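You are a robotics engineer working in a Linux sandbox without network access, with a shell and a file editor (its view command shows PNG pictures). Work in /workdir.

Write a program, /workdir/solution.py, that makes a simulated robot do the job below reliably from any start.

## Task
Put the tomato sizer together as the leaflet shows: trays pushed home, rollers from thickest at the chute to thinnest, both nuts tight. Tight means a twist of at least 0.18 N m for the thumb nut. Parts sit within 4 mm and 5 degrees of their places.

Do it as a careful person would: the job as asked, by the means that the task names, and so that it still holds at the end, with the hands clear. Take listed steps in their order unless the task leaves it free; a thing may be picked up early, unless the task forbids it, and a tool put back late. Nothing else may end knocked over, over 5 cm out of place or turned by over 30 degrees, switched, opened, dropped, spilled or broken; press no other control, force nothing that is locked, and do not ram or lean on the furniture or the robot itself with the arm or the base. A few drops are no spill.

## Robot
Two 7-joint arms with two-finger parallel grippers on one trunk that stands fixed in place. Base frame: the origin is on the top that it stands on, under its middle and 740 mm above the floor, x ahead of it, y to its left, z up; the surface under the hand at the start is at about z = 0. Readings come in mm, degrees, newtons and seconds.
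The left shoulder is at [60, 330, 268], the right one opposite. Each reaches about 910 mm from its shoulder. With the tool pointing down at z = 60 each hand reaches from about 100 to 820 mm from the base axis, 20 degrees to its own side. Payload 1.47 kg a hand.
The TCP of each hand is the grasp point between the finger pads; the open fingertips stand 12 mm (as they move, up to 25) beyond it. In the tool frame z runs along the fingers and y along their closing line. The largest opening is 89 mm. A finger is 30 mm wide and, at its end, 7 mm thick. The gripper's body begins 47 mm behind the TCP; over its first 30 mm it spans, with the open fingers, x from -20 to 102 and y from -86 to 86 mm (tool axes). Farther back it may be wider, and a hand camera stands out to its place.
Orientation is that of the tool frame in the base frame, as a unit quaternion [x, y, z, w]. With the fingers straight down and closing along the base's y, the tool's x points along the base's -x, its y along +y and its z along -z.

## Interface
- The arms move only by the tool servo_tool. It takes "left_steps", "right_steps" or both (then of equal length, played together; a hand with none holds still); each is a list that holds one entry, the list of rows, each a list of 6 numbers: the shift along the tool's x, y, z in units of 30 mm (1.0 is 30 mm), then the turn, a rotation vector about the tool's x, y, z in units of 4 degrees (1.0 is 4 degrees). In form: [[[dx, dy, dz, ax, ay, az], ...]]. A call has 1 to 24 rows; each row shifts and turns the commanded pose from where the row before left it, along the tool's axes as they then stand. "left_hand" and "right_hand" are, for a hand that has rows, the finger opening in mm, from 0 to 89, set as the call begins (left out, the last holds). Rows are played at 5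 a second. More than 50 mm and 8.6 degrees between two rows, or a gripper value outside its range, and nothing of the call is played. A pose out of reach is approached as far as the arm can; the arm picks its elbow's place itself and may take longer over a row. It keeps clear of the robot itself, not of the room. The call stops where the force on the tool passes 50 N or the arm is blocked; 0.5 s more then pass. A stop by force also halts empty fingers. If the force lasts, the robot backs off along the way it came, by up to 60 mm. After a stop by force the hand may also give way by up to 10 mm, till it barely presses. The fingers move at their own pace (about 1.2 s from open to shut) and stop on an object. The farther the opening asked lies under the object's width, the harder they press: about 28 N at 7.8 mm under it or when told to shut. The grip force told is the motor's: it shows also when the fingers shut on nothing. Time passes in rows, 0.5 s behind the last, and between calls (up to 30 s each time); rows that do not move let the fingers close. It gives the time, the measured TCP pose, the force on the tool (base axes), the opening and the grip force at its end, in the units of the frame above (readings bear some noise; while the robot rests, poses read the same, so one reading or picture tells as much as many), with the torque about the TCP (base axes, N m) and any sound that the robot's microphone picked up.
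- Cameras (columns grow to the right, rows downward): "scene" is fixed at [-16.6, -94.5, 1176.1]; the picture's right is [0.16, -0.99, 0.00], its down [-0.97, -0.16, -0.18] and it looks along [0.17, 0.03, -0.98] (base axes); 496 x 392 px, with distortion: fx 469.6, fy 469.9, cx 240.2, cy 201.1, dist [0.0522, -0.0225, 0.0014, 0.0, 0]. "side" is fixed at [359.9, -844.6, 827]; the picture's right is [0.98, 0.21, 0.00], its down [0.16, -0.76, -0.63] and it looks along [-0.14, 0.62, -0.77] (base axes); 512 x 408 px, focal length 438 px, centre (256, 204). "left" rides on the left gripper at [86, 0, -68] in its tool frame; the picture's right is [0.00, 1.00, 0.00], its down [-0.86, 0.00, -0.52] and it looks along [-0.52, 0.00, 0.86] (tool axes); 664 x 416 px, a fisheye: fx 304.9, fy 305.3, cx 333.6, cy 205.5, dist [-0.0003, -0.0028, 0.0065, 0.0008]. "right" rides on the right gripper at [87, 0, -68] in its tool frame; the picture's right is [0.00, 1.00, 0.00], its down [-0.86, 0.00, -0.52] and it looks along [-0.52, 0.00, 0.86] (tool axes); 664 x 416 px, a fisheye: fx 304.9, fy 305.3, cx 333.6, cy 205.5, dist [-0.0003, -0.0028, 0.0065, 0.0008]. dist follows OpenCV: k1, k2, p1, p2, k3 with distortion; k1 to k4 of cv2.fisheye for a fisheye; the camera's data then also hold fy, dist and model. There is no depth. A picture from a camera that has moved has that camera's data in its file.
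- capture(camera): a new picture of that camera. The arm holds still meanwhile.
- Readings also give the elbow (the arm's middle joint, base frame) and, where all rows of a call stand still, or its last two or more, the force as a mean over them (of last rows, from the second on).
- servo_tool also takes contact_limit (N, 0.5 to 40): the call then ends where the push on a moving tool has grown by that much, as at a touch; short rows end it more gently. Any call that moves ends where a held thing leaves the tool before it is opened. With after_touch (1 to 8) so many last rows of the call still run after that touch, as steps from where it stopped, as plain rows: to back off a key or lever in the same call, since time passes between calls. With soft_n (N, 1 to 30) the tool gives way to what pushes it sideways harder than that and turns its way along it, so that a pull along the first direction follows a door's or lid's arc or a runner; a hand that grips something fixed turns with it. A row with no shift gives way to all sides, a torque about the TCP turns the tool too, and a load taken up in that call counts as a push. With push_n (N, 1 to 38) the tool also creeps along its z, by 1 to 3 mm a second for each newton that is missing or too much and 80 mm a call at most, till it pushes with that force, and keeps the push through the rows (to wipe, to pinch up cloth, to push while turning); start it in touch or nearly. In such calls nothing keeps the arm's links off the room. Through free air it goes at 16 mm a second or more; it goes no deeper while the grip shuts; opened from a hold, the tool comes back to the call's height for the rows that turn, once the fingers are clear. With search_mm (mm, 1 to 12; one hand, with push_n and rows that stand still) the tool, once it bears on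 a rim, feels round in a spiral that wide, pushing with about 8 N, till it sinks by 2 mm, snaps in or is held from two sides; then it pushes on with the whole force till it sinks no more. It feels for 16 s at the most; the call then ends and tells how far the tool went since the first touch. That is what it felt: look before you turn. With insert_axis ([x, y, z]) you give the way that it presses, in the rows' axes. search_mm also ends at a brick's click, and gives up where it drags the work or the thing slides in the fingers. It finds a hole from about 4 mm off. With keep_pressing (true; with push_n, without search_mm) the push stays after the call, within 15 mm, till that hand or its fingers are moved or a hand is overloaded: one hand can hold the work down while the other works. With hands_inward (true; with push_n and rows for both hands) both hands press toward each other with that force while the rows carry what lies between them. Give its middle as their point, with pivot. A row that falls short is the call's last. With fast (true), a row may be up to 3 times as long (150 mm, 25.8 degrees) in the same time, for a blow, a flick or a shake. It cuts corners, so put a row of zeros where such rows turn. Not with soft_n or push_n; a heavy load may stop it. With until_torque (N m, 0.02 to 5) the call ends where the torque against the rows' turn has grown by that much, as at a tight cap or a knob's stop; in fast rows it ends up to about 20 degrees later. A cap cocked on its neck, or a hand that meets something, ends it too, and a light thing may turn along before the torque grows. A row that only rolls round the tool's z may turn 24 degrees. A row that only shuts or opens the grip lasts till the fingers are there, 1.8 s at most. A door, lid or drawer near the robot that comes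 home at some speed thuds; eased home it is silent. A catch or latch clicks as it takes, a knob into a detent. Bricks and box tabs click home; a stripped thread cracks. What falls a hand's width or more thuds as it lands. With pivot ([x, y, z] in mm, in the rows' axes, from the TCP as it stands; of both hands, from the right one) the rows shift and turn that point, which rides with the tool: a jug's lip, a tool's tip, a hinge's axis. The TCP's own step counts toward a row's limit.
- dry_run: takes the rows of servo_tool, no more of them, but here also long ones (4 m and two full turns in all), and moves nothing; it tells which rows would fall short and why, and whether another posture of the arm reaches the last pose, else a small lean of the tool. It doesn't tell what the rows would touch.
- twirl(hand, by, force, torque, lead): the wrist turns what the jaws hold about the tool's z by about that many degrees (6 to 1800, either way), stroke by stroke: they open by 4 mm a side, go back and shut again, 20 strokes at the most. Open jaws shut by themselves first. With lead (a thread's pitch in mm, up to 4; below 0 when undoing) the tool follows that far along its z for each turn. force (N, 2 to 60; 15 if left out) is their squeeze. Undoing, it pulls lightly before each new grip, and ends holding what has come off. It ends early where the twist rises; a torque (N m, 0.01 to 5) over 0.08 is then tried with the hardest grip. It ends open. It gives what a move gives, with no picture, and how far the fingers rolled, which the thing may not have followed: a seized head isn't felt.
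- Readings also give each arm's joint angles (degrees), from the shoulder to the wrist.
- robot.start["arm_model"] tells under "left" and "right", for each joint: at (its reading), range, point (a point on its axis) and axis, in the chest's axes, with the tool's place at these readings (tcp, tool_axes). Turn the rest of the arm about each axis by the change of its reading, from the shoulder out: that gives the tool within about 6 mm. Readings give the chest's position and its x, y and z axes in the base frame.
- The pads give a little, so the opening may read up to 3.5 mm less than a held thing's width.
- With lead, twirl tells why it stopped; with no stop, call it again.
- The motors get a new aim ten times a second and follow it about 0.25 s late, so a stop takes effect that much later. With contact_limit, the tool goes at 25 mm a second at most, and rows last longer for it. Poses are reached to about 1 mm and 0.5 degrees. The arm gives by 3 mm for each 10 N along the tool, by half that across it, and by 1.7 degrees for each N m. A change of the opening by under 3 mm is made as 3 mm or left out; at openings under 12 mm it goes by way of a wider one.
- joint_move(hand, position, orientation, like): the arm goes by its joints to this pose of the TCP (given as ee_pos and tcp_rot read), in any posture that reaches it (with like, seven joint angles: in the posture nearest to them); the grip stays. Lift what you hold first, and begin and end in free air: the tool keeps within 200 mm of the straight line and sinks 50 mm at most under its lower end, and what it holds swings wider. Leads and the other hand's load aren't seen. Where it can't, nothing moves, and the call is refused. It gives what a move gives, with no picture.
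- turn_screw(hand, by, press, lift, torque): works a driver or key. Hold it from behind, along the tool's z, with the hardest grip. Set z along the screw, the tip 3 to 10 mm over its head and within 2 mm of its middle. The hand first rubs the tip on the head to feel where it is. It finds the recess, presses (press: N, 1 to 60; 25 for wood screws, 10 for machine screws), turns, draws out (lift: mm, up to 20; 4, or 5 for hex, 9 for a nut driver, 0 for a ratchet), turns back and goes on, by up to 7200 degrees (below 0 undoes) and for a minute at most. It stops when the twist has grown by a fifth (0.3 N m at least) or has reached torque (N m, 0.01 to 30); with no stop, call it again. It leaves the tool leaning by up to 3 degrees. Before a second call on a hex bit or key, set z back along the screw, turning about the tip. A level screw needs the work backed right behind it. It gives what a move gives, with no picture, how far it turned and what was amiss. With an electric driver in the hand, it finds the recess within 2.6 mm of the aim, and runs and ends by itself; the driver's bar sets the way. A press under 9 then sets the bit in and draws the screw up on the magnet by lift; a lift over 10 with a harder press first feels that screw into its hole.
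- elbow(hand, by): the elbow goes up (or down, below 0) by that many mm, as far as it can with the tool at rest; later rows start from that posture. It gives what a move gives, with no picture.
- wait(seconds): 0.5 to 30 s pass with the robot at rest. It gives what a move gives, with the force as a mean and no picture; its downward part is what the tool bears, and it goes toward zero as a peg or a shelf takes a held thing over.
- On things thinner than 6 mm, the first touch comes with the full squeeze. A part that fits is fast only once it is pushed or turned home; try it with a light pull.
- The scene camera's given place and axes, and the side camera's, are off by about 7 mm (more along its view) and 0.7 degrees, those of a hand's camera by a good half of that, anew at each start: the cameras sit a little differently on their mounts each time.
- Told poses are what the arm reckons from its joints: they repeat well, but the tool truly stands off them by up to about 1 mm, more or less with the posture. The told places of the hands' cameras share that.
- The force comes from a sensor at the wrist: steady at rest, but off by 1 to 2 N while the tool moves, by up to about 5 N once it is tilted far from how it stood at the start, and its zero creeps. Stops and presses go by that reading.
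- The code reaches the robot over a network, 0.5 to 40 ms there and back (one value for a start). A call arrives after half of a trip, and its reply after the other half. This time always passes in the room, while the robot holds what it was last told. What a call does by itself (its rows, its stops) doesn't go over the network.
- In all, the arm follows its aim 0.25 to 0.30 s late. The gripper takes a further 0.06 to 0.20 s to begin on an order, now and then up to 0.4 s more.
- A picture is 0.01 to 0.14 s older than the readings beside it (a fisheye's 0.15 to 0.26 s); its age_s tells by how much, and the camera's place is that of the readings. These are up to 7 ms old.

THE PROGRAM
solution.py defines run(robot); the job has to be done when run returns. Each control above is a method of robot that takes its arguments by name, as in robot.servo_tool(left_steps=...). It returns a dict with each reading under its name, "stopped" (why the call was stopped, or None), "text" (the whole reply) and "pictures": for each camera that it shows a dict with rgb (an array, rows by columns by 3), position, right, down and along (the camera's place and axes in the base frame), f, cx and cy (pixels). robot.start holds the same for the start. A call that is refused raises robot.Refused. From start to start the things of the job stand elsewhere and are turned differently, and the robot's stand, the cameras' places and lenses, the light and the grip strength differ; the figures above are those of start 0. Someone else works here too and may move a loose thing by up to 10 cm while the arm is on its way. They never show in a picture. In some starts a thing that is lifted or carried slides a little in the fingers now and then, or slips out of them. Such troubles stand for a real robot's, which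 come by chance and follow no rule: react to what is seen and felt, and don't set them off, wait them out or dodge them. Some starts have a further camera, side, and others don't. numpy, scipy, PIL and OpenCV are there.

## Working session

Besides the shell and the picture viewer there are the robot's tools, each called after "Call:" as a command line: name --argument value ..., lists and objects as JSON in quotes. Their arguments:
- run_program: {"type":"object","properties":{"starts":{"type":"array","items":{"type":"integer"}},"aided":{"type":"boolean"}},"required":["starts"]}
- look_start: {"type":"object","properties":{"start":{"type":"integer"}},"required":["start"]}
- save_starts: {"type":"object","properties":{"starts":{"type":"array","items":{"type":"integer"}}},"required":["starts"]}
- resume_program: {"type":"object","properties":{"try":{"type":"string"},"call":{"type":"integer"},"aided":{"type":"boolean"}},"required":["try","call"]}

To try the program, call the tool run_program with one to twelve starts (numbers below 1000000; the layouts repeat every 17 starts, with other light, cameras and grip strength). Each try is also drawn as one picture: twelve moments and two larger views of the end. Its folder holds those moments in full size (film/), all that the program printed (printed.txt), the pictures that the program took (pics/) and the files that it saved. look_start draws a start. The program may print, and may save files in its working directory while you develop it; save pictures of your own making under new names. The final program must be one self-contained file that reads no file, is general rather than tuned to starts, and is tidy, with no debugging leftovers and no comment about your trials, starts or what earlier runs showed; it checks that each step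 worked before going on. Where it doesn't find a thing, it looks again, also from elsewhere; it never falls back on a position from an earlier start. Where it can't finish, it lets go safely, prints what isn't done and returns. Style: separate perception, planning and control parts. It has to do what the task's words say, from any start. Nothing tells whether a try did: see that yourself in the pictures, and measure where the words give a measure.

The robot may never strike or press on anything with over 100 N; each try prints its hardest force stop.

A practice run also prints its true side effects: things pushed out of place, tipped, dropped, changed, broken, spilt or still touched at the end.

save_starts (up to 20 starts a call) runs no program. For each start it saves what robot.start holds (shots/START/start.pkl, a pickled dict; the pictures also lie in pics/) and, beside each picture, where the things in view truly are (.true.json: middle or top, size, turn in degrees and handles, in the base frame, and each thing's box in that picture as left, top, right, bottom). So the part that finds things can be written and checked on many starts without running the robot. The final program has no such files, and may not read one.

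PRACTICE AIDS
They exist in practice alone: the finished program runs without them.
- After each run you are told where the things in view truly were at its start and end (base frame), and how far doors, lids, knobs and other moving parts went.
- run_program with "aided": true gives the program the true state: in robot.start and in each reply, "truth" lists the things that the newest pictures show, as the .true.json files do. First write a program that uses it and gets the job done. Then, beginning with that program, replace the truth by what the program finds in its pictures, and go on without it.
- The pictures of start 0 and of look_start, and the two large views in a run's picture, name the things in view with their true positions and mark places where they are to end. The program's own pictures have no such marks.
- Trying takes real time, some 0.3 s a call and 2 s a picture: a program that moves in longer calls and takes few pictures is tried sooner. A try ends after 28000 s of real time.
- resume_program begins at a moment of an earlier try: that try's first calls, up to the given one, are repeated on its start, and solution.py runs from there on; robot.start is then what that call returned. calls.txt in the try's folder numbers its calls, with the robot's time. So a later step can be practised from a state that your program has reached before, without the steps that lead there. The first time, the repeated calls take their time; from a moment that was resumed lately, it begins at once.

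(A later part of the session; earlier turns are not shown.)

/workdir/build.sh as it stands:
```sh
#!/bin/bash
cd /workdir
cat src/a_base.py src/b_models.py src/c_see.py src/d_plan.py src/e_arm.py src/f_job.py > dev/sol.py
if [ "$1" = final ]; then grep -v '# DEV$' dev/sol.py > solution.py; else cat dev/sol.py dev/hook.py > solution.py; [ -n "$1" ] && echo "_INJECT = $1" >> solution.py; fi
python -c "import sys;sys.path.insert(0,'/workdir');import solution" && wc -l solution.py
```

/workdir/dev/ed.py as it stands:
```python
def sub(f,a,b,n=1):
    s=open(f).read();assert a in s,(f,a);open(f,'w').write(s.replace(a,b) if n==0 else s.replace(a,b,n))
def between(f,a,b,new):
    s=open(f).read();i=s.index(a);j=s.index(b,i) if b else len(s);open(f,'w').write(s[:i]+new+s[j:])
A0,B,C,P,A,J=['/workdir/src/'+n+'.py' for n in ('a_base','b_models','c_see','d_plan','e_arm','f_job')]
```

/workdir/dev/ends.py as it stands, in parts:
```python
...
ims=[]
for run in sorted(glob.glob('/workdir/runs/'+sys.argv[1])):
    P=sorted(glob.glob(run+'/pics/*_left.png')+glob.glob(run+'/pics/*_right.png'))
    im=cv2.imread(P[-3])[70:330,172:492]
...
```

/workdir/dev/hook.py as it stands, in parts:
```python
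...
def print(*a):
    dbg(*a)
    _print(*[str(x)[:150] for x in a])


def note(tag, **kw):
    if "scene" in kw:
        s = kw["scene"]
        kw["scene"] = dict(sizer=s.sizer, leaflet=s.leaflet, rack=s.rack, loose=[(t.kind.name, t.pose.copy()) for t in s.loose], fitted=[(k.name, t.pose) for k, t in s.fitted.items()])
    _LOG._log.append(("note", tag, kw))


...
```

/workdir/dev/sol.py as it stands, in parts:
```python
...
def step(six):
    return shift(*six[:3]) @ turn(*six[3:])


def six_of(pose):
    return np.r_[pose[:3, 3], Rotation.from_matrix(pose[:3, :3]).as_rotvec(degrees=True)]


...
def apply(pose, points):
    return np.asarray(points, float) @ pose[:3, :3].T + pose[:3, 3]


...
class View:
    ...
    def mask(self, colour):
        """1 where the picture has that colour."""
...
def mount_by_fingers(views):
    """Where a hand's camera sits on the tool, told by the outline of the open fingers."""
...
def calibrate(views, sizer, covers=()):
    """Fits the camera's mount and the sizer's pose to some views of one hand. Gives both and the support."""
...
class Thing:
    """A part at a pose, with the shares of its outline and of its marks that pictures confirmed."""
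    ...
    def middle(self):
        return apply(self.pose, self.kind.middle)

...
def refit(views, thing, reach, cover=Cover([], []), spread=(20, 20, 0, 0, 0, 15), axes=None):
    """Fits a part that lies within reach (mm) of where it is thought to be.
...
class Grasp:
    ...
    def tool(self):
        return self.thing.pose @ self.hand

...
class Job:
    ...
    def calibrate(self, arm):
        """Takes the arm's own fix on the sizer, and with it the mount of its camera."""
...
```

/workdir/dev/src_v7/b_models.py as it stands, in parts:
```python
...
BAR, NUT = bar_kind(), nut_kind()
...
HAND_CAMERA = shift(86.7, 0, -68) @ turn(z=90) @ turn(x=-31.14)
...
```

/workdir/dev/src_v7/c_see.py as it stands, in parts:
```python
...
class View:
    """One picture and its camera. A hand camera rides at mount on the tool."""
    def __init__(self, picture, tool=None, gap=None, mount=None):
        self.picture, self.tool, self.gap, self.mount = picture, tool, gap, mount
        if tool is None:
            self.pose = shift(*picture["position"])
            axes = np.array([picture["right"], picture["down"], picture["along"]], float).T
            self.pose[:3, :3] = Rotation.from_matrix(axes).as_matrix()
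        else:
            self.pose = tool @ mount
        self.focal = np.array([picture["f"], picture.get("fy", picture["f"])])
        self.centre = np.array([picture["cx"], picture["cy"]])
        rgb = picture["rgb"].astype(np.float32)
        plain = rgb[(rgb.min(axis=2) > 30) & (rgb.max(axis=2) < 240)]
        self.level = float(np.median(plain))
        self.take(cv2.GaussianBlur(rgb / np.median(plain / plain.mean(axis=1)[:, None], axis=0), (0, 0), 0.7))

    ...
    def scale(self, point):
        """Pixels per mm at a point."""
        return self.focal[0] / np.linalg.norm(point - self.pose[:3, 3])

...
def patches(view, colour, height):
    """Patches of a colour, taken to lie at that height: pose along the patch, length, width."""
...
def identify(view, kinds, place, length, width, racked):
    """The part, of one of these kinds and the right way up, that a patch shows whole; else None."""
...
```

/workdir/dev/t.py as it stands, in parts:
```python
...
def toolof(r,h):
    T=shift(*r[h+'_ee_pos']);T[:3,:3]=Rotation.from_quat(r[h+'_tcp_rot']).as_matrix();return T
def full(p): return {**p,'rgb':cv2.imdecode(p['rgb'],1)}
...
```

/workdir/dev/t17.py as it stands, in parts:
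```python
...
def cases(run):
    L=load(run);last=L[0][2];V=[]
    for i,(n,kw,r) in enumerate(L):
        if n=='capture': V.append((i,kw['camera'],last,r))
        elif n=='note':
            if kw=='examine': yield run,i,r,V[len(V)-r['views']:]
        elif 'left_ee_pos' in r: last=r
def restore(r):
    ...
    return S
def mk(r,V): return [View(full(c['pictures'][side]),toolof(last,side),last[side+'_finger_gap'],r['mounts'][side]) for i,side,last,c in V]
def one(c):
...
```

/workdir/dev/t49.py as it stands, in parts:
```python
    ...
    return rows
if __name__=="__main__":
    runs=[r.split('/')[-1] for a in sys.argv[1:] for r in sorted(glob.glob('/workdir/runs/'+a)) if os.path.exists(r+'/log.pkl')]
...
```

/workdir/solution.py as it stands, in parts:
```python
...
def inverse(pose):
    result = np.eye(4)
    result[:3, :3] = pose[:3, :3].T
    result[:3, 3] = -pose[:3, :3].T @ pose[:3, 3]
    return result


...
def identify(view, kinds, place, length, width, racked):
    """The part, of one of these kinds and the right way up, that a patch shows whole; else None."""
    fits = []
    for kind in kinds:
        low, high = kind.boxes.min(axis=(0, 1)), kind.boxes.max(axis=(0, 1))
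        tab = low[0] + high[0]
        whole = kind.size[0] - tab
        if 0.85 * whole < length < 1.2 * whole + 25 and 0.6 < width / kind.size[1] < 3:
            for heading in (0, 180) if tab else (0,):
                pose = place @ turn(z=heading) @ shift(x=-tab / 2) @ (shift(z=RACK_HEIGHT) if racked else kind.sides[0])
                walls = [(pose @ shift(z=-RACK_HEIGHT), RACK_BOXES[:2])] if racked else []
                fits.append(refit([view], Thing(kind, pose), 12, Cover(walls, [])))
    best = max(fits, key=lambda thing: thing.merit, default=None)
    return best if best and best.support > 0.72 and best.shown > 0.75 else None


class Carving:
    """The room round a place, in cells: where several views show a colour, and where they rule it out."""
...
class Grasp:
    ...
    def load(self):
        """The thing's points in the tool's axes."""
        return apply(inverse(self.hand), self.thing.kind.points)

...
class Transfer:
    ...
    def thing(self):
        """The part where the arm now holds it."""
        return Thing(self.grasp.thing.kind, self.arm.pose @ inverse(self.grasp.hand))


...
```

View /workdir/v/ends.png

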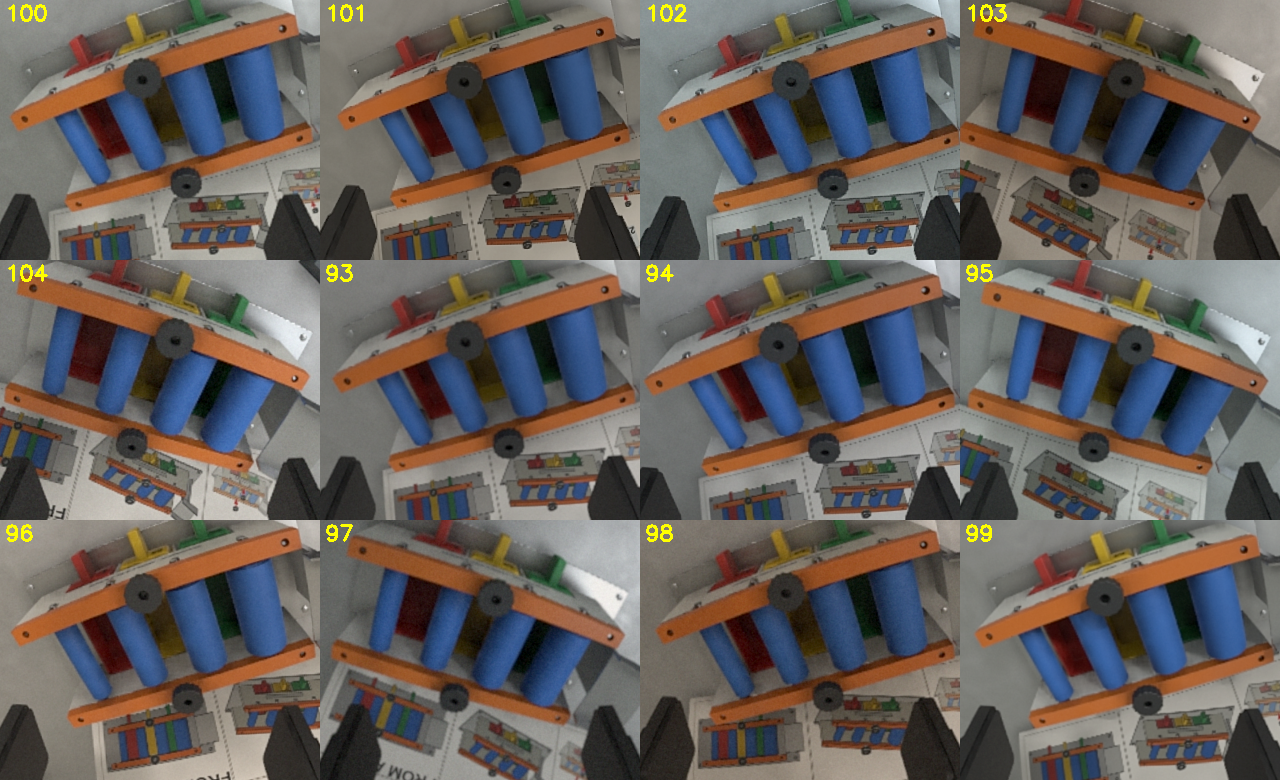

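View /workdir/v/m1.png

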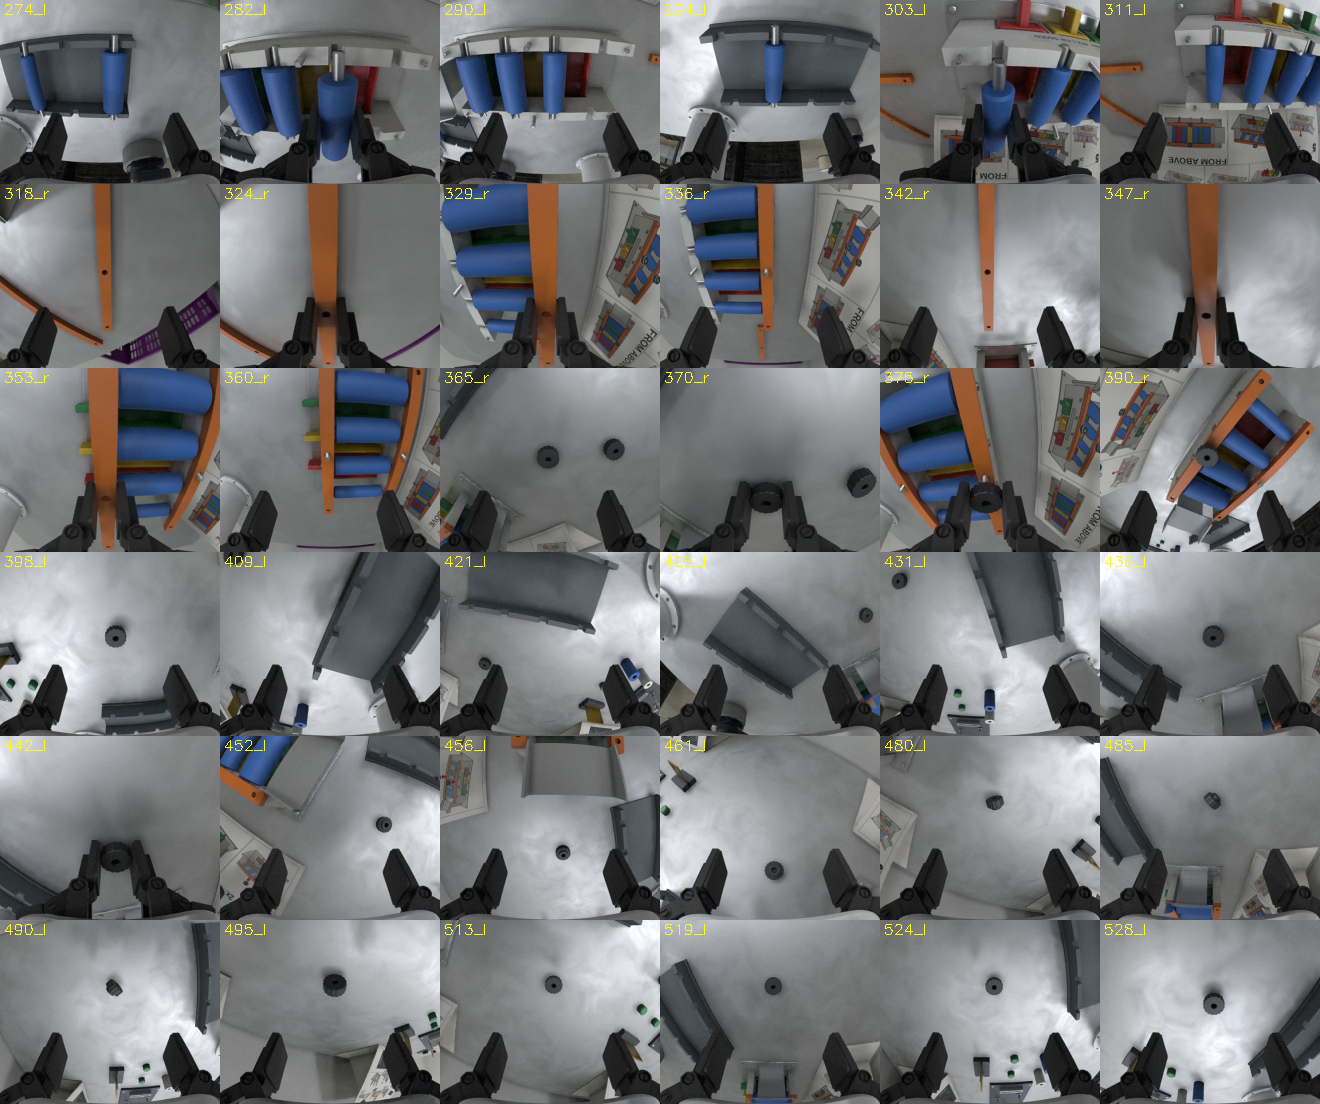

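```bash
cd /workdir && ./build.sh >/dev/null && cp dev/final_v7.py solution.py && sed -n 8,26p src/c_see.py && sed -n 72,100p src/c_see.py && grep -n "RACK_BOXES\s*=" -B3 -A4 src/b_models.py && grep -n "^HAND_CAMERA" -A2 src/*.py; cd dev; cat > t51.py <<'E'
# black patches that identify() takes for nuts, in the saved pictures of final-build runs
import os,json
from fake import *
import multiprocessing as mp
def view_of(p):
    j=json.load(open(p[:-4]+'.json'));j['rgb']=cv2.imread(p)[:,:,::-1].copy()
    cam=np.eye(4);cam[:3,:3]=Rotation.from_matrix(np.array([j['right'],j['down'],j['along']]).T).as_matrix();cam[:3,3]=j['position']
    return View(j,cam@inverse(HAND_CAMERA),88.8,None)
def one(p):
    v=view_of(p);out=[]
    for place,length,width in patches(v,'black',NUT.size[2]/2):
        t=identify(v,[NUT],place,length,width,False)
        if t: out.append((p,t.middle,t.support,t.marked,t.shown,length,width,v.scale(t.middle),t.pose))
    return out
if __name__=='__main__':
    P=[p for a in sys.argv[1:] for p in sorted(glob.glob('/workdir/runs/'+a+'/pics/*_left.png')+glob.glob('/workdir/runs/'+a+'/pics/*_right.png'))]
    R=[o for os_ in mp.Pool(2).imap(one,P) for o in os_]
    pickle.dump(R,open('idn.pkl','wb'));print(len(P),len(R))
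    if len(R)<80:
        for p,m,s,k,sh,l,w,sc,_ in R: print(p.split('/')[-1][:5],np.round(m[:2]),'%.2f %.2f %.2f %.0f %.0f %.2f'%(s,k,sh,l,w,sc))
E
OMP_NUM_THREADS=1 python t51.py 041_start94
```

```text
    """One picture and its camera. A hand camera rides at mount on the tool."""

    def __init__(self, picture, tool=None, gap=None, mount=None):
        self.picture, self.tool, self.gap, self.mount = picture, tool, gap, mount
        if tool is None:
            self.pose = shift(*picture["position"])
            axes = np.array([picture["right"], picture["down"], picture["along"]], float).T
            self.pose[:3, :3] = Rotation.from_matrix(axes).as_matrix()
        else:
            self.pose = tool @ mount
        self.focal = np.array([picture["f"], picture.get("fy", picture["f"])])
        self.centre = np.array([picture["cx"], picture["cy"]])
        rgb = picture["rgb"].astype(np.float32)
        plain = rgb[(rgb.min(axis=2) > 30) & (rgb.max(axis=2) < 240)]
        self.level = float(np.median(plain))
        self.take(cv2.GaussianBlur(rgb / np.median(plain / plain.mean(axis=1)[:, None], axis=0), (0, 0), 0.7))

    def take(self, rgb):
        self.rgb, self.grey, self.hsv, self._cache = rgb, rgb.mean(axis=2), cv2.cvtColor(rgb, cv2.COLOR_RGB2HSV), {}
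        return self.sample(image, self.project(grid))

    def usable(self, fingers=False):
        """1 where the picture shows the room: inside the lens's circle and not on the gripper."""
        if ("usable", fingers) not in self._cache:
            mask = np.zeros(self.grey.shape, np.float32)
            mask[3:-3, 3:-3] = 1
            if self.tool is not None:
                rows, columns = np.indices(mask.shape)
                mask[np.hypot(columns - self.centre[0], rows - self.centre[1]) > 1.08 * self.focal[0]] = 0
                if not fingers:
                    for bounds in gripper_boxes(self.gap)[:-4]:
                        corners = self.project(apply(self.tool, box_points(bounds, 25)))
                        hull = cv2.convexHull(np.round(corners).astype(np.int32))
                        cv2.fillConvexPoly(mask, hull, 0)
                    mask = cv2.erode(mask, np.ones((5, 5)))
            self._cache["usable", fingers] = mask
        return self._cache["usable", fingers]

    def mask(self, colour):
        """1 where the picture has that colour."""
        if colour not in self._cache:
            hue, saturation, value = cv2.split(self.hsv)
            if colour == "black":
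                around = cv2.blur(cv2.morphologyEx(self.grey, cv2.MORPH_CLOSE, np.ones((101, 101))), (31, 31))
                found = (value < 0.55 * np.minimum(around, 1.15 * self.level)) & (saturation < 0.4)
            else:
                middle, spread = HUES[colour]
                found = (np.abs(wrap(hue - middle)) < spread) & (saturation > 0.36) & (value * saturation > 9)
230-                     box((-43, 43), (124, 177), (0, 80))])
231-UPRIGHTS = np.array([CHUTE[0], WALLS[1], box((-WALL_OUTER, -WALL_INNER), (-BAY_EDGE, BAY_EDGE), (LINTEL, WALL_TOP))]
232-                    + [box((-WALL_OUTER, -WALL_INNER), (s * BAY_EDGE, s * WALL_HALF), (0, WALL_TOP)) for s in (-1, 1)])
233:RACK_BOXES = np.array([box((s * 44, s * 54), (-110, 110), (0, RACK_HEIGHT + 4)) for s in (-1, 1)]
234-                      + [box((-60, 60), (-110, 110), (0, RACK_FLOOR))])
235-
236-
237-def sizer_wireframe(covers=()):
src/b_models.py:274:HAND_CAMERA = shift(86.7, 0, -68) @ turn(z=90) @ turn(x=-31.14)
src/b_models.py-275-
src/b_models.py-276-multiprocessing.pool.RemoteTraceback: 
"""
Traceback (most recent call last):
  File "/workdir/dev/t51.py", line 10, in one
    v=view_of(p);out=[]
  File "/workdir/dev/t51.py", line 8, in view_of
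    return View(j,cam@inverse(HAND_CAMERA),88.8,None)
  File "/workdir/dev/sol.py", line 463, in __init__
    self.pose = tool @ mount
                ~~~~~^~~~~~~
ValueError: matmul: Input operand 1 does not have enough dimensions (has 0, gufunc core with signature (n?,k),(k,m?)->(n?,m?) requires 1)
"""

The above exception was the direct cause of the following exception:

Traceback (most recent call last):
  File "/workdir/dev/t51.py", line 17, in <module>
    R=[o for os_ in mp.Pool(2).imap(one,P) for o in os_]
                    ~~~~~~~~~~~~~~~^^^^^^^
ValueError: matmul: Input operand 1 does not have enough dimensions (has 0, gufunc core with signature (n?,k),(k,m?)->(n?,m?) requires 1)
```

```bash
cd /workdir/dev; sed -i 's/88.8,None)/88.8,HAND_CAMERA)/' t51.py; OMP_NUM_THREADS=1 python t51.py 041_start94; python -c "
import json;print(json.load(open('/workdir/runs/041_start94/pics/409_left.json')))"
```

```text
81 33
000_l [660. -74.] 0.94 0.00 1.00 33 28 0.55
000_l [437. 215.] 1.00 0.90 1.00 26 25 0.65
000_l [388. 143.] 1.00 1.00 1.00 24 23 0.68
000_r [431. 212.] 1.00 0.65 1.00 38 25 0.47
000_r [383. 140.] 0.98 0.85 1.00 35 18 0.52
015_r [429. 210.] 1.00 1.00 1.00 39 27 0.59
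020_r [434. 221.] 1.00 1.00 1.00 44 27 0.64
020_r [384. 146.] 1.00 1.00 1.00 29 29 0.72
040_l [388. 142.] 1.00 1.00 1.00 25 19 0.74
070_r [381. 139.] 1.00 1.00 1.00 28 25 0.74
070_r [430. 214.] 1.00 1.00 1.00 28 27 0.74
075_r [437. 209.] 1.00 1.00 1.00 31 27 0.71
075_r [388. 135.] 1.00 0.90 1.00 28 27 0.74
075_r [257. 461.] 0.79 0.00 1.00 37 20 0.59
136_r [434. 217.] 1.00 1.00 1.00 42 27 0.64
136_r [385. 143.] 1.00 1.00 1.00 36 26 0.74
146_r [443. 214.] 1.00 0.55 1.00 43 26 0.53
242_l [444. 207.] 1.00 1.00 0.85 35 27 0.91
249_l [444. 207.] 1.00 1.00 1.00 32 29 0.86
262_l [396. 134.] 1.00 1.00 1.00 38 27 0.95
398_l [441. 207.] 0.98 1.00 1.00 37 28 1.70
421_l [413. 119.] 1.00 0.50 0.80 40 26 1.00
426_l [422. 118.] 1.00 0.60 1.00 38 28 1.09
431_l [412. 115.] 1.00 0.60 1.00 35 29 1.19
436_l [422. 120.] 0.96 0.60 1.00 33 28 1.70
452_l [393. 136.] 1.00 0.25 1.00 30 27 1.27
456_l [394. 130.] 1.00 0.20 1.00 31 26 1.21
461_l [400. 132.] 1.00 1.00 1.00 28 28 1.51
490_l [434. 164.] 0.75 0.30 1.00 29 22 1.38
513_l [395. 207.] 1.00 0.70 1.00 30 28 1.40
519_l [404. 208.] 1.00 0.65 1.00 31 28 1.39
524_l [396. 202.] 0.98 1.00 1.00 31 27 1.39
528_l [399. 200.] 0.96 1.00 1.00 41 27 1.70
{'position': [285.6, 111.3, 165.9], 'right': [-0.9528, -0.3037, -0.0], 'down': [-0.2597, 0.8144, 0.5191], 'along': [-0.1576, 0.4946, -0.8548], 'f': 304.9, 'cx': 333.6, 'cy': 205.5, 'fy': 305.3, 'dist': [-0.0003, -0.0028, 0.0065, 0.0008], 'model': 'fisheye', 'age_s': 0.208}
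```

```bash
cd /workdir/dev; cat > t52.py <<'E'
from t51 import *
for p in sorted(glob.glob('/workdir/runs/041_start94/pics/*_left.png')+glob.glob('/workdir/runs/041_start94/pics/*_right.png')):
    v=view_of(p);n=p.split('/')[-1][:5]
    if n[:3] in('398','409'): print(n,'tool',v.tool[:3,3].round())
    for place,length,width in patches(v,'black',NUT.size[2]/2):
        if np.linalg.norm(place[:2,3]-[259,194])<35 and length<60:
            t=refit([v],Thing(NUT,place@NUT.sides[0]),12)
            print(n,place[:2,3].round(),round(length),round(width),t.middle.round(),'%.2f %.2f %.2f'%(t.support,t.marked,t.shown),round(v.scale(t.middle),2))
E
OMP_NUM_THREADS=1 python t52.py; grep -n "^HOVER" ../src/*.py
```

```text
000_r [255. 165.] 19 5 [248. 167.   8.] 0.56 0.05 1.00 0.51
000_r [239. 182.] 18 9 [249. 184.   8.] 0.86 0.00 1.00 0.5
233_l [258. 223.] 9 4 [265. 228.   8.] 0.42 0.00 1.00 1.47
398_l tool [439. 213.  99.]
409_l tool [259. 194.  98.]
426_l [266. 167.] 5 3 [270. 162.   8.] 0.21 0.00 1.00 1.32
426_l [263. 171.] 4 2 [267. 172.   8.] 0.15 0.40 1.00 1.35
426_l [278. 173.] 5 4 [270. 162.   8.] 0.21 0.00 1.00 1.32
426_l [269. 192.] 8 3 [270. 189.   8.] 0.10 0.25 1.00 1.38
524_l [273. 166.] 6 2 [267. 168.   8.] 0.35 0.10 1.00 1.22
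../src/d_plan.py:8:HOVER = 70.0
```

```bash
cd /workdir; grep -c capture runs/041_start94/calls.txt; ls runs/041_start94/pics/*.png | wc -l; ls runs/041_start94/pics/*.png | xargs -n1 basename | sed 's/.png//;s/_left/l/;s/_right/r/' | tr '\n' ' '; echo; grep -n twirl runs/041_start94/calls.txt | head -3; awk 'NR>=338 && NR<=385 {printf "%s:%s:%s ", $1,$2,substr($4,1,3)}' runs/041_start94/calls.txt
```

```text
81
85
000l 000r 000_scene 000_side 007_scene 008_side 015r 020r 024r 030r 040l 046l 052l 060r 064r 070r 075r 081r 087r 093r 111r 116r 122r 136r 140r 146r 151r 156r 161r 167r 173r 178r 195r 199r 204r 210r 226r 233l 242l 249l 253l 262l 269l 274l 282l 290l 294l 303l 311l 318r 324r 329r 336r 342r 347r 353r 360r 365r 370r 375r 390r 398l 409l 421l 426l 431l 436l 442l 452l 456l 461l 480l 485l 490l 495l 513l 519l 524l 528l 533l 538l 553l 560r 564r 569r 
339:339 701.4 s twirl
340:340 762.7 s twirl
341:341 787.5 s twirl
338:640.2:ser 339:701.4:twi 340:762.7:twi 341:787.5:twi 342:788.6:ser 343:790.2:ser 344:791.9:ser 345:793.0:wai 346:793.0:cap 347:803.6:ser 348:804.6:ser 349:804.8:dry 350:810.3:ser 351:811.5:ser 352:812.5:wai 353:812.5:cap 354:814.0:ser 355:818.0:ser 356:819.5:ser 357:821.1:ser 358:822.0:ser 359:824.2:ser 360:825.7:ser 361:828.5:dry 362:832.1:ser 363:833.1:wai 364:833.1:cap 365:834.6:ser 366:838.5:ser 367:840.1:ser 368:841.6:ser 369:842.6:ser 370:844.7:ser 371:846.1:ser 372:846.1:dry 373:850.3:ser 374:851.3:wai 375:851.4:cap 376:851.5:dry 377:856.8:ser 378:860.4:ser 379:861.4:wai 380:861.4:cap 381:861.6:dry 382:866.9:ser 383:868.7:ser 384:869.7:wai 385:869.7:cap 
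```

```bash
cd /workdir/dev; cat > t52.py <<'E'
from t51 import *
for p in sorted(glob.glob('/workdir/runs/041_start94/pics/*_left.png')+glob.glob('/workdir/runs/041_start94/pics/*_right.png')):
    v=view_of(p);n=p.split('/')[-1][:5]
    if int(n[:3])>400: break
    for place,length,width in patches(v,'black',NUT.size[2]/2):
        if np.linalg.norm(place[:2,3]-[259,194])<110 and 20<length<70 and width>12:
            t=refit([v],Thing(NUT,place@NUT.sides[0]),12)
            print(n,place[:2,3].round(),round(length),round(width),t.middle.round(),'%.2f %.2f %.2f'%(t.support,t.marked,t.shown),round(v.scale(t.middle),2))
E
OMP_NUM_THREADS=1 python t52.py; python - <<'E'
import cv2,numpy as np
R='/workdir/runs/041_start94/pics/'
ims=[]
for n in ('365_right','398_left','409_left','253_left'):
    im=cv2.imread(R+n+'.png');im=np.clip(255*(im/255.)**.8,0,255).astype(np.uint8)
    cv2.putText(im,n,(5,20),0,.7,(0,255,255),2);ims.append(im)
cv2.imwrite('/workdir/v/m1.png',np.vstack([np.hstack(ims[i:i+2]) for i in (0,2)]))
E
```

```text
046_l [211. 100.] 52 13 [204. 104.   8.] 0.44 0.50 0.36 0.77
161_r [262. 139.] 52 20 [259. 137.   8.] 0.60 0.00 1.00 0.6
249_l [228. 226.] 37 15 [216. 240.   8.] 0.61 0.25 1.00 0.65
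274_l [240. 159.] 29 17 [242. 167.   9.] 0.38 0.00 1.00 1.44
390_r [279. 108.] 60 15 [288.  97.   8.] 0.36 0.15 1.00 0.66
```

View /workdir/v/m1.png

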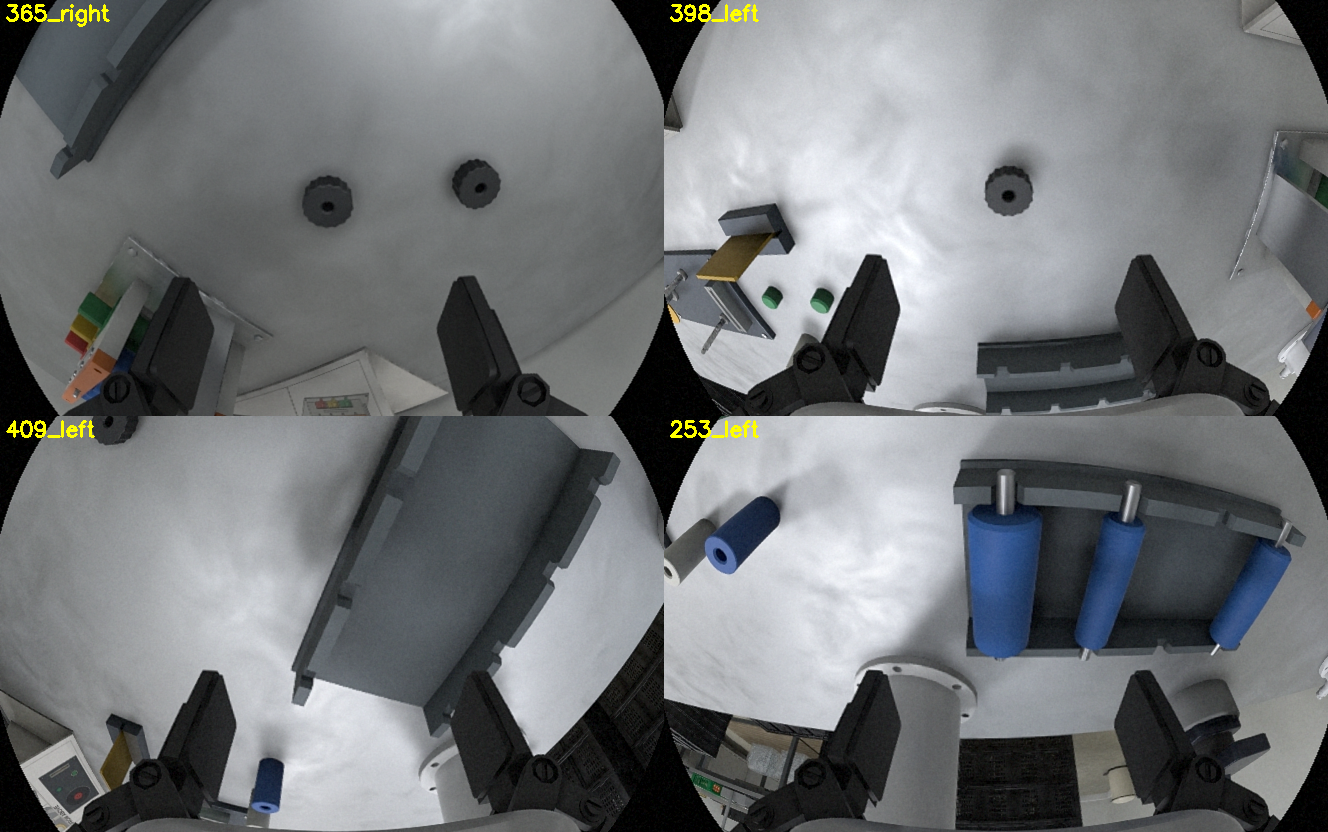

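```bash
cd /workdir/dev; cat > t52.py <<'E'
from t51 import *
def two(p):
    v0=view_of(p);rng=np.random.default_rng(0);out=[]
    for k in range(6):
        v=View(v0.picture,v0.tool,88.8,HAND_CAMERA@step(rng.normal(0,[3,3,3,.4,.4,.4])))
        for place,length,width in patches(v,'black',NUT.size[2]/2):
            t=np.linalg.norm(place[:2,3]-[259,194])<110 and identify(v,[NUT],place,length,width,False)
            if t: out.append(f"{p.split('/')[-1][:5]} {t.middle.round()} {t.support:.2f} {t.marked:.2f} {length:.0f} {width:.0f}")
    return out
P=[p for p in sorted(glob.glob('/workdir/runs/041_start94/pics/*_left.png')+glob.glob('/workdir/runs/041_start94/pics/*_right.png')) if int(p.split('/')[-1][:3])<400]
for o in mp.Pool(2).imap(two,P):
    for l in o: print(l)
E
OMP_NUM_THREADS=1 python t52.py; OMP_NUM_THREADS=1 python t51.py '038*' '041*'; python - <<'E'
import pickle,numpy as np,collections
R=pickle.load(open('/workdir/dev/idn.pkl','rb'))
print(collections.Counter((min(int(r[2]*10),9),min(int(r[3]*5),4)) for r in R).most_common())
E
```

```text
1464 534
[((9, 4), 260), ((9, 3), 123), ((9, 2), 46), ((7, 0), 19), ((9, 0), 17), ((8, 4), 13), ((7, 1), 12), ((8, 0), 10), ((7, 2), 7), ((7, 4), 7), ((8, 2), 6), ((7, 3), 5), ((9, 1), 4), ((8, 3), 3), ((8, 1), 2)]
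```

```bash
cd /workdir/dev; cat > t53.py <<'E'
from t51 import *
run='035_start60';L=load(run)
caps=[(i,kw['camera'],r) for i,(n,kw,r) in enumerate(L) if n=='capture' and kw['camera'] in('left','right')]
P=[p for p in sorted(glob.glob(f'/workdir/runs/{run}/pics/*_left.png')+glob.glob(f'/workdir/runs/{run}/pics/*_right.png')) if '/000_' not in p]
print(len(caps),len(P))
for (i,c,r),p in list(zip(caps,P))[:3]:
    a=full(r['pictures'][c])['rgb'].astype(int);b=cv2.imread(p)[:,:,::-1].astype(int);print(np.abs(a-b).max())
# nuts that the dev logs of natural runs knew of, against the true ones
v=view_of('/workdir/runs/041_start94/pics/365_right.png');m=v.mask('black');print('mask 365',m[180:228,303:352].mean(),m[160:208,452:500].mean(),v.hsv[200,315,2]/v.hsv[200,400,2])
for n in ('365_right','398_left'):
    v=view_of(f'/workdir/runs/041_start94/pics/{n}.png')
    for place,length,width in patches(v,'black',8.5):
        if length>15: print(n,place[:2,3].round(),round(length),round(width))
E
OMP_NUM_THREADS=1 python t53.py; grep -n "def gripper_boxes" -A16 ../src/b_models.py
```

```text
58 58
0
0
0
mask 365 0.8592687 0.7899306 0.34348717
365_right [645.  89.] 66 4
365_right [453. -44.] 19 11
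365_right [584. 109.] 54 3
365_right [358. -63.] 75 24
365_right [324. -98.] 58 26
365_right [391. 132.] 37 31
365_right [443. 211.] 38 30
365_right [244.  77.] 173 28
398_left [161. -62.] 74 6
398_left [252. 186.] 147 84
398_left [285. 634.] 82 13
398_left [321. 546.] 97 88
398_left [374. 632.] 148 28
398_left [373. 305.] 46 3
398_left [368. 107.] 26 11
398_left [410. 566.] 118 9
398_left [430. 419.] 90 46
398_left [ 317. -151.] 225 73
398_left [442. 207.] 37 28
398_left [444. -49.] 108 51
282:def gripper_boxes(gap):
283-    """The gripper in its tool axes: fingers, links, body, camera."""
284-    half, tip, knee, boxes = gap / 2, tip_reach(gap), 57 + 0.33 * gap, []
285-    for s in (-1, 1):
286-        boxes += [box((-15, 15), (s * half, s * (half + 7)), (tip - 8, tip)),
287-                  box((-15, 15), (s * half, s * (half + 13.6)), (tip - 41, tip - 8)),
288-                  box((-14, 14), (s * half * 0.9, s * (half + 21)), (tip - 52, tip - 41)),
289-                  box((-10, 10), (s * half * 0.8, s * (half + knee + 17) / 2), (tip - 64, tip - 48)),
290-                  box((-8, 8), (s * 30, s * knee), (tip - 100, tip - 60))]
291-    return boxes + [box((-22, 29), (-54, 54), (-100, -49)), box((-38, 38), (-52, 52), (-200, -100)),
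292-                    box((-60, -34), (-22, 22), (-124, -77)), box((74, 109), (-16, 16), (-101, -58)),
293-                    box((34, 80), (-6, 6), (-128, -88))]
294-
295-
296-def finger_wireframe(gap):
297-    """The outline of the wide open fingers as the hand's own camera sees it."""
298-    x_axis, y_axis, z_axis = np.eye(3)
```

```bash
cd /workdir/dev; cat > t54.py <<'E'
from t51 import *
R='/workdir/runs/041_start94/pics/'
def get(n,mount=HAND_CAMERA):
    v=view_of(glob.glob(R+f'{n:03d}_*.png')[0]);return View(v.picture,v.tool,88.8,mount)
M={}
for side,ns in (('right',(20,24,30)),('left',(40,46,52))):
    views=[get(n) for n in ns];mount=mount_by_fingers(views);views=[get(n,mount) for n in ns]
    _,rough=max(map(find_sizer,views),key=lambda f:f[0]);M[side],sizer,s=calibrate(views,rough);print(side,six_of(inverse(HAND_CAMERA)@M[side]).round(1),round(s,2))
for p in sorted(glob.glob(R+'*_left.png')+glob.glob(R+'*_right.png')):
    n=int(p.split('/')[-1][:3])
    if 55<n<400:
        v=get(n,M[p[:-4].split('_')[-1]])
        for place,length,width in patches(v,'black',NUT.size[2]/2):
            t=identify(v,[NUT],place,length,width,False)
            if t and min(np.linalg.norm(t.middle[:2]-q) for q in ([390,139],[439,211]))>10 or t and n>360: print(n,place[:2,3].round(),t.middle.round(),'%.2f %.2f %.2f %.0f %.0f'%(t.support,t.marked,t.shown,length,width))
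E
OMP_NUM_THREADS=1 python t54.py
```

```text
right [ 3.5 -4.4 10.3 -0.6  0.3  0.4] 0.91
left [-5.5  3.7  2.2  0.3  0.4 -0.4] 0.92
75 [267. 459.] [264. 457.   8.] 0.73 0.00 1.00 36 19
161 [259. 199.] [258. 193.   8.] 0.76 0.00 1.00 52 23
365 [392. 137.] [390. 139.   8.] 1.00 0.40 1.00 34 29
365 [441. 211.] [439. 212.   8.] 1.00 0.60 1.00 37 29
370 [443. 211.] [440. 211.   8.] 0.91 0.65 1.00 49 30
398 [439. 211.] [439. 211.   8.] 1.00 1.00 1.00 37 28
```

```bash
cd /workdir/dev; cat > t55.py <<'E'
# single-view nuts in dev logs (calibrated mounts), before any nut is touched
from t17 import *
def one(run):
    L=load(run);mounts={}
    for n,kw,r in L:
        if n=='note' and kw in('hold','review'): mounts[r['side']]=r['mount']
        if n=='note' and kw=='examine': mounts.update({k:v for k,v in r['mounts'].items() if v is not None})
    nuts=[r['fitted'][:2,3] for n,kw,r in L if n=='note' and kw=='hold' and r['kind']==NUT.name and r['fitted'][2,3]<20]
    sizer=[r['sizer'] for n,kw,r in L if n=='note' and kw=='review'][-1];last=L[0][2];out=[]
    for i,(n,kw,r) in enumerate(L):
        if n=='note' and kw=='hold' and r['kind']==NUT.name: break
        if n=='capture' and kw['camera'] in mounts and last[kw['camera']+'_finger_gap']>85:
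            c=kw['camera'];v=View(full(r['pictures'][c]),toolof(last,c),last[c+'_finger_gap'],mounts[c])
            for place,length,width in patches(v,'black',NUT.size[2]/2):
                t=identify(v,[NUT],place,length,width,False)
                if t:
                    loc=apply(inverse(sizer),t.middle)
                    if -470<loc[0]<340 and -560<loc[1]<510: out.append((run,i,loc[:2].round(),t.support,t.marked,v.scale(t.middle),min(np.linalg.norm(t.middle[:2]-q) for q in nuts)))
        elif n not in('note','capture') and 'left_ee_pos' in r: last=r
    return out
if __name__=='__main__':
    runs=[r.split('/')[-1] for a in sys.argv[1:] for r in sorted(glob.glob('/workdir/runs/'+a))]
    R=[o for os_ in mp.Pool(2).imap(one,runs) for o in os_];pickle.dump(R,open('idn2.pkl','wb'))
    T=[r for r in R if r[6]<10];F=[r for r in R if r[6]>=10 and not(r[3]>.95 and r[4]>.5)]
    print(len(T),'true; weakest:',sorted((round(r[3],2),round(r[4],2)) for r in T if r[3]+.4*r[4]<1.1))
    print(len(F),'others:',[(r[2].astype(int).tolist(),round(r[3],2),round(r[4],2)) for r in F])
E
OMP_NUM_THREADS=1 python t55.py '031*' '035*' 2>&1 | sed 's/np.float64//g' | cut -c1-3500
```

```text
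275 true; weakest: [((0.79), (0.7)), ((0.85), (0.45))]
25 others: [([245, 254], (0.81), (0.2)), ([255, 287], (0.72), (0.1)), ([274, 251], (0.86), (0.0)), ([277, 160], (0.83), (0.0)), ([45, 200], (1.0), (0.4)), ([258, 150], (0.79), (0.3)), ([225, 179], (0.73), (0.1)), ([251, 71], (0.93), (0.0)), ([-114, -186], (0.76), (0.0)), ([277, 28], (0.84), (0.0)), ([285, 169], (0.75), (0.1)), ([30, 219], (0.93), (0.95)), ([306, 52], (0.86), (0.0)), ([56, 208], (1.0), (0.5)), ([56, 207], (0.75), (0.95)), ([56, 206], (0.92), (0.6)), ([284, 130], (0.73), (0.0)), ([-261, 89], (0.77), (0.25)), ([247, 249], (0.73), (0.25)), ([268, 249], (0.74), (0.05)), ([268, 160], (0.81), (0.5)), ([266, 150], (0.79), (0.0)), ([282, 164], (0.76), (0.0)), ([-58, 407], (0.73), (0.05)), ([45, 200], (0.83), (1.0))]
```

```bash
cd /workdir/dev && cat > e30.py <<'E'
from ed import *
sub(C,'''    best = max(fits, key=lambda thing: thing.merit, default=None)
    return best if best and best.support > 0.72 and best.shown > 0.75 else None
''','''    best = max(fits, key=lambda thing: thing.merit, default=None)
    if not best or best.support < 0.72 or best.shown < 0.75 or best.kind is NUT and best.merit < 0.98:
        return None
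    return best
''')
sub(C,'''    """The part, of one of these kinds and the right way up, that a patch shows whole; else None."""
''','''    """The part, of one of these kinds and the right way up, that a patch shows whole; else None.

    Any dark spot has much the outline of a nut, so a nut has to show its hole as well, or fit perfectly.
    """
''')
E
python e30.py && cd .. && ./build.sh >/dev/null && cd dev && OMP_NUM_THREADS=1 python t54.py && cd .. && ./build.sh final && md5sum solution.py && cp solution.py dev/final_v8.py && rm -rf dev/src_v8 && cp -r src dev/src_v8 && grep -c "dbg\|note(\|inject\|DEV\|_tb\|pickle\|open(" solution.py; awk 'length>120' solution.py | wc -l
```

```text
right [ 3.5 -4.4 10.3 -0.6  0.3  0.4] 0.91
left [-5.5  3.7  2.2  0.3  0.4 -0.4] 0.92
365 [392. 137.] [390. 139.   8.] 1.00 0.40 1.00 34 29
365 [441. 211.] [439. 212.   8.] 1.00 0.60 1.00 37 29
370 [443. 211.] [440. 211.   8.] 0.91 0.65 1.00 49 30
398 [439. 211.] [439. 211.   8.] 1.00 1.00 1.00 37 28
2325 solution.py
6e6c48f39904611426ede5341dff9307  solution.py
0
0
```

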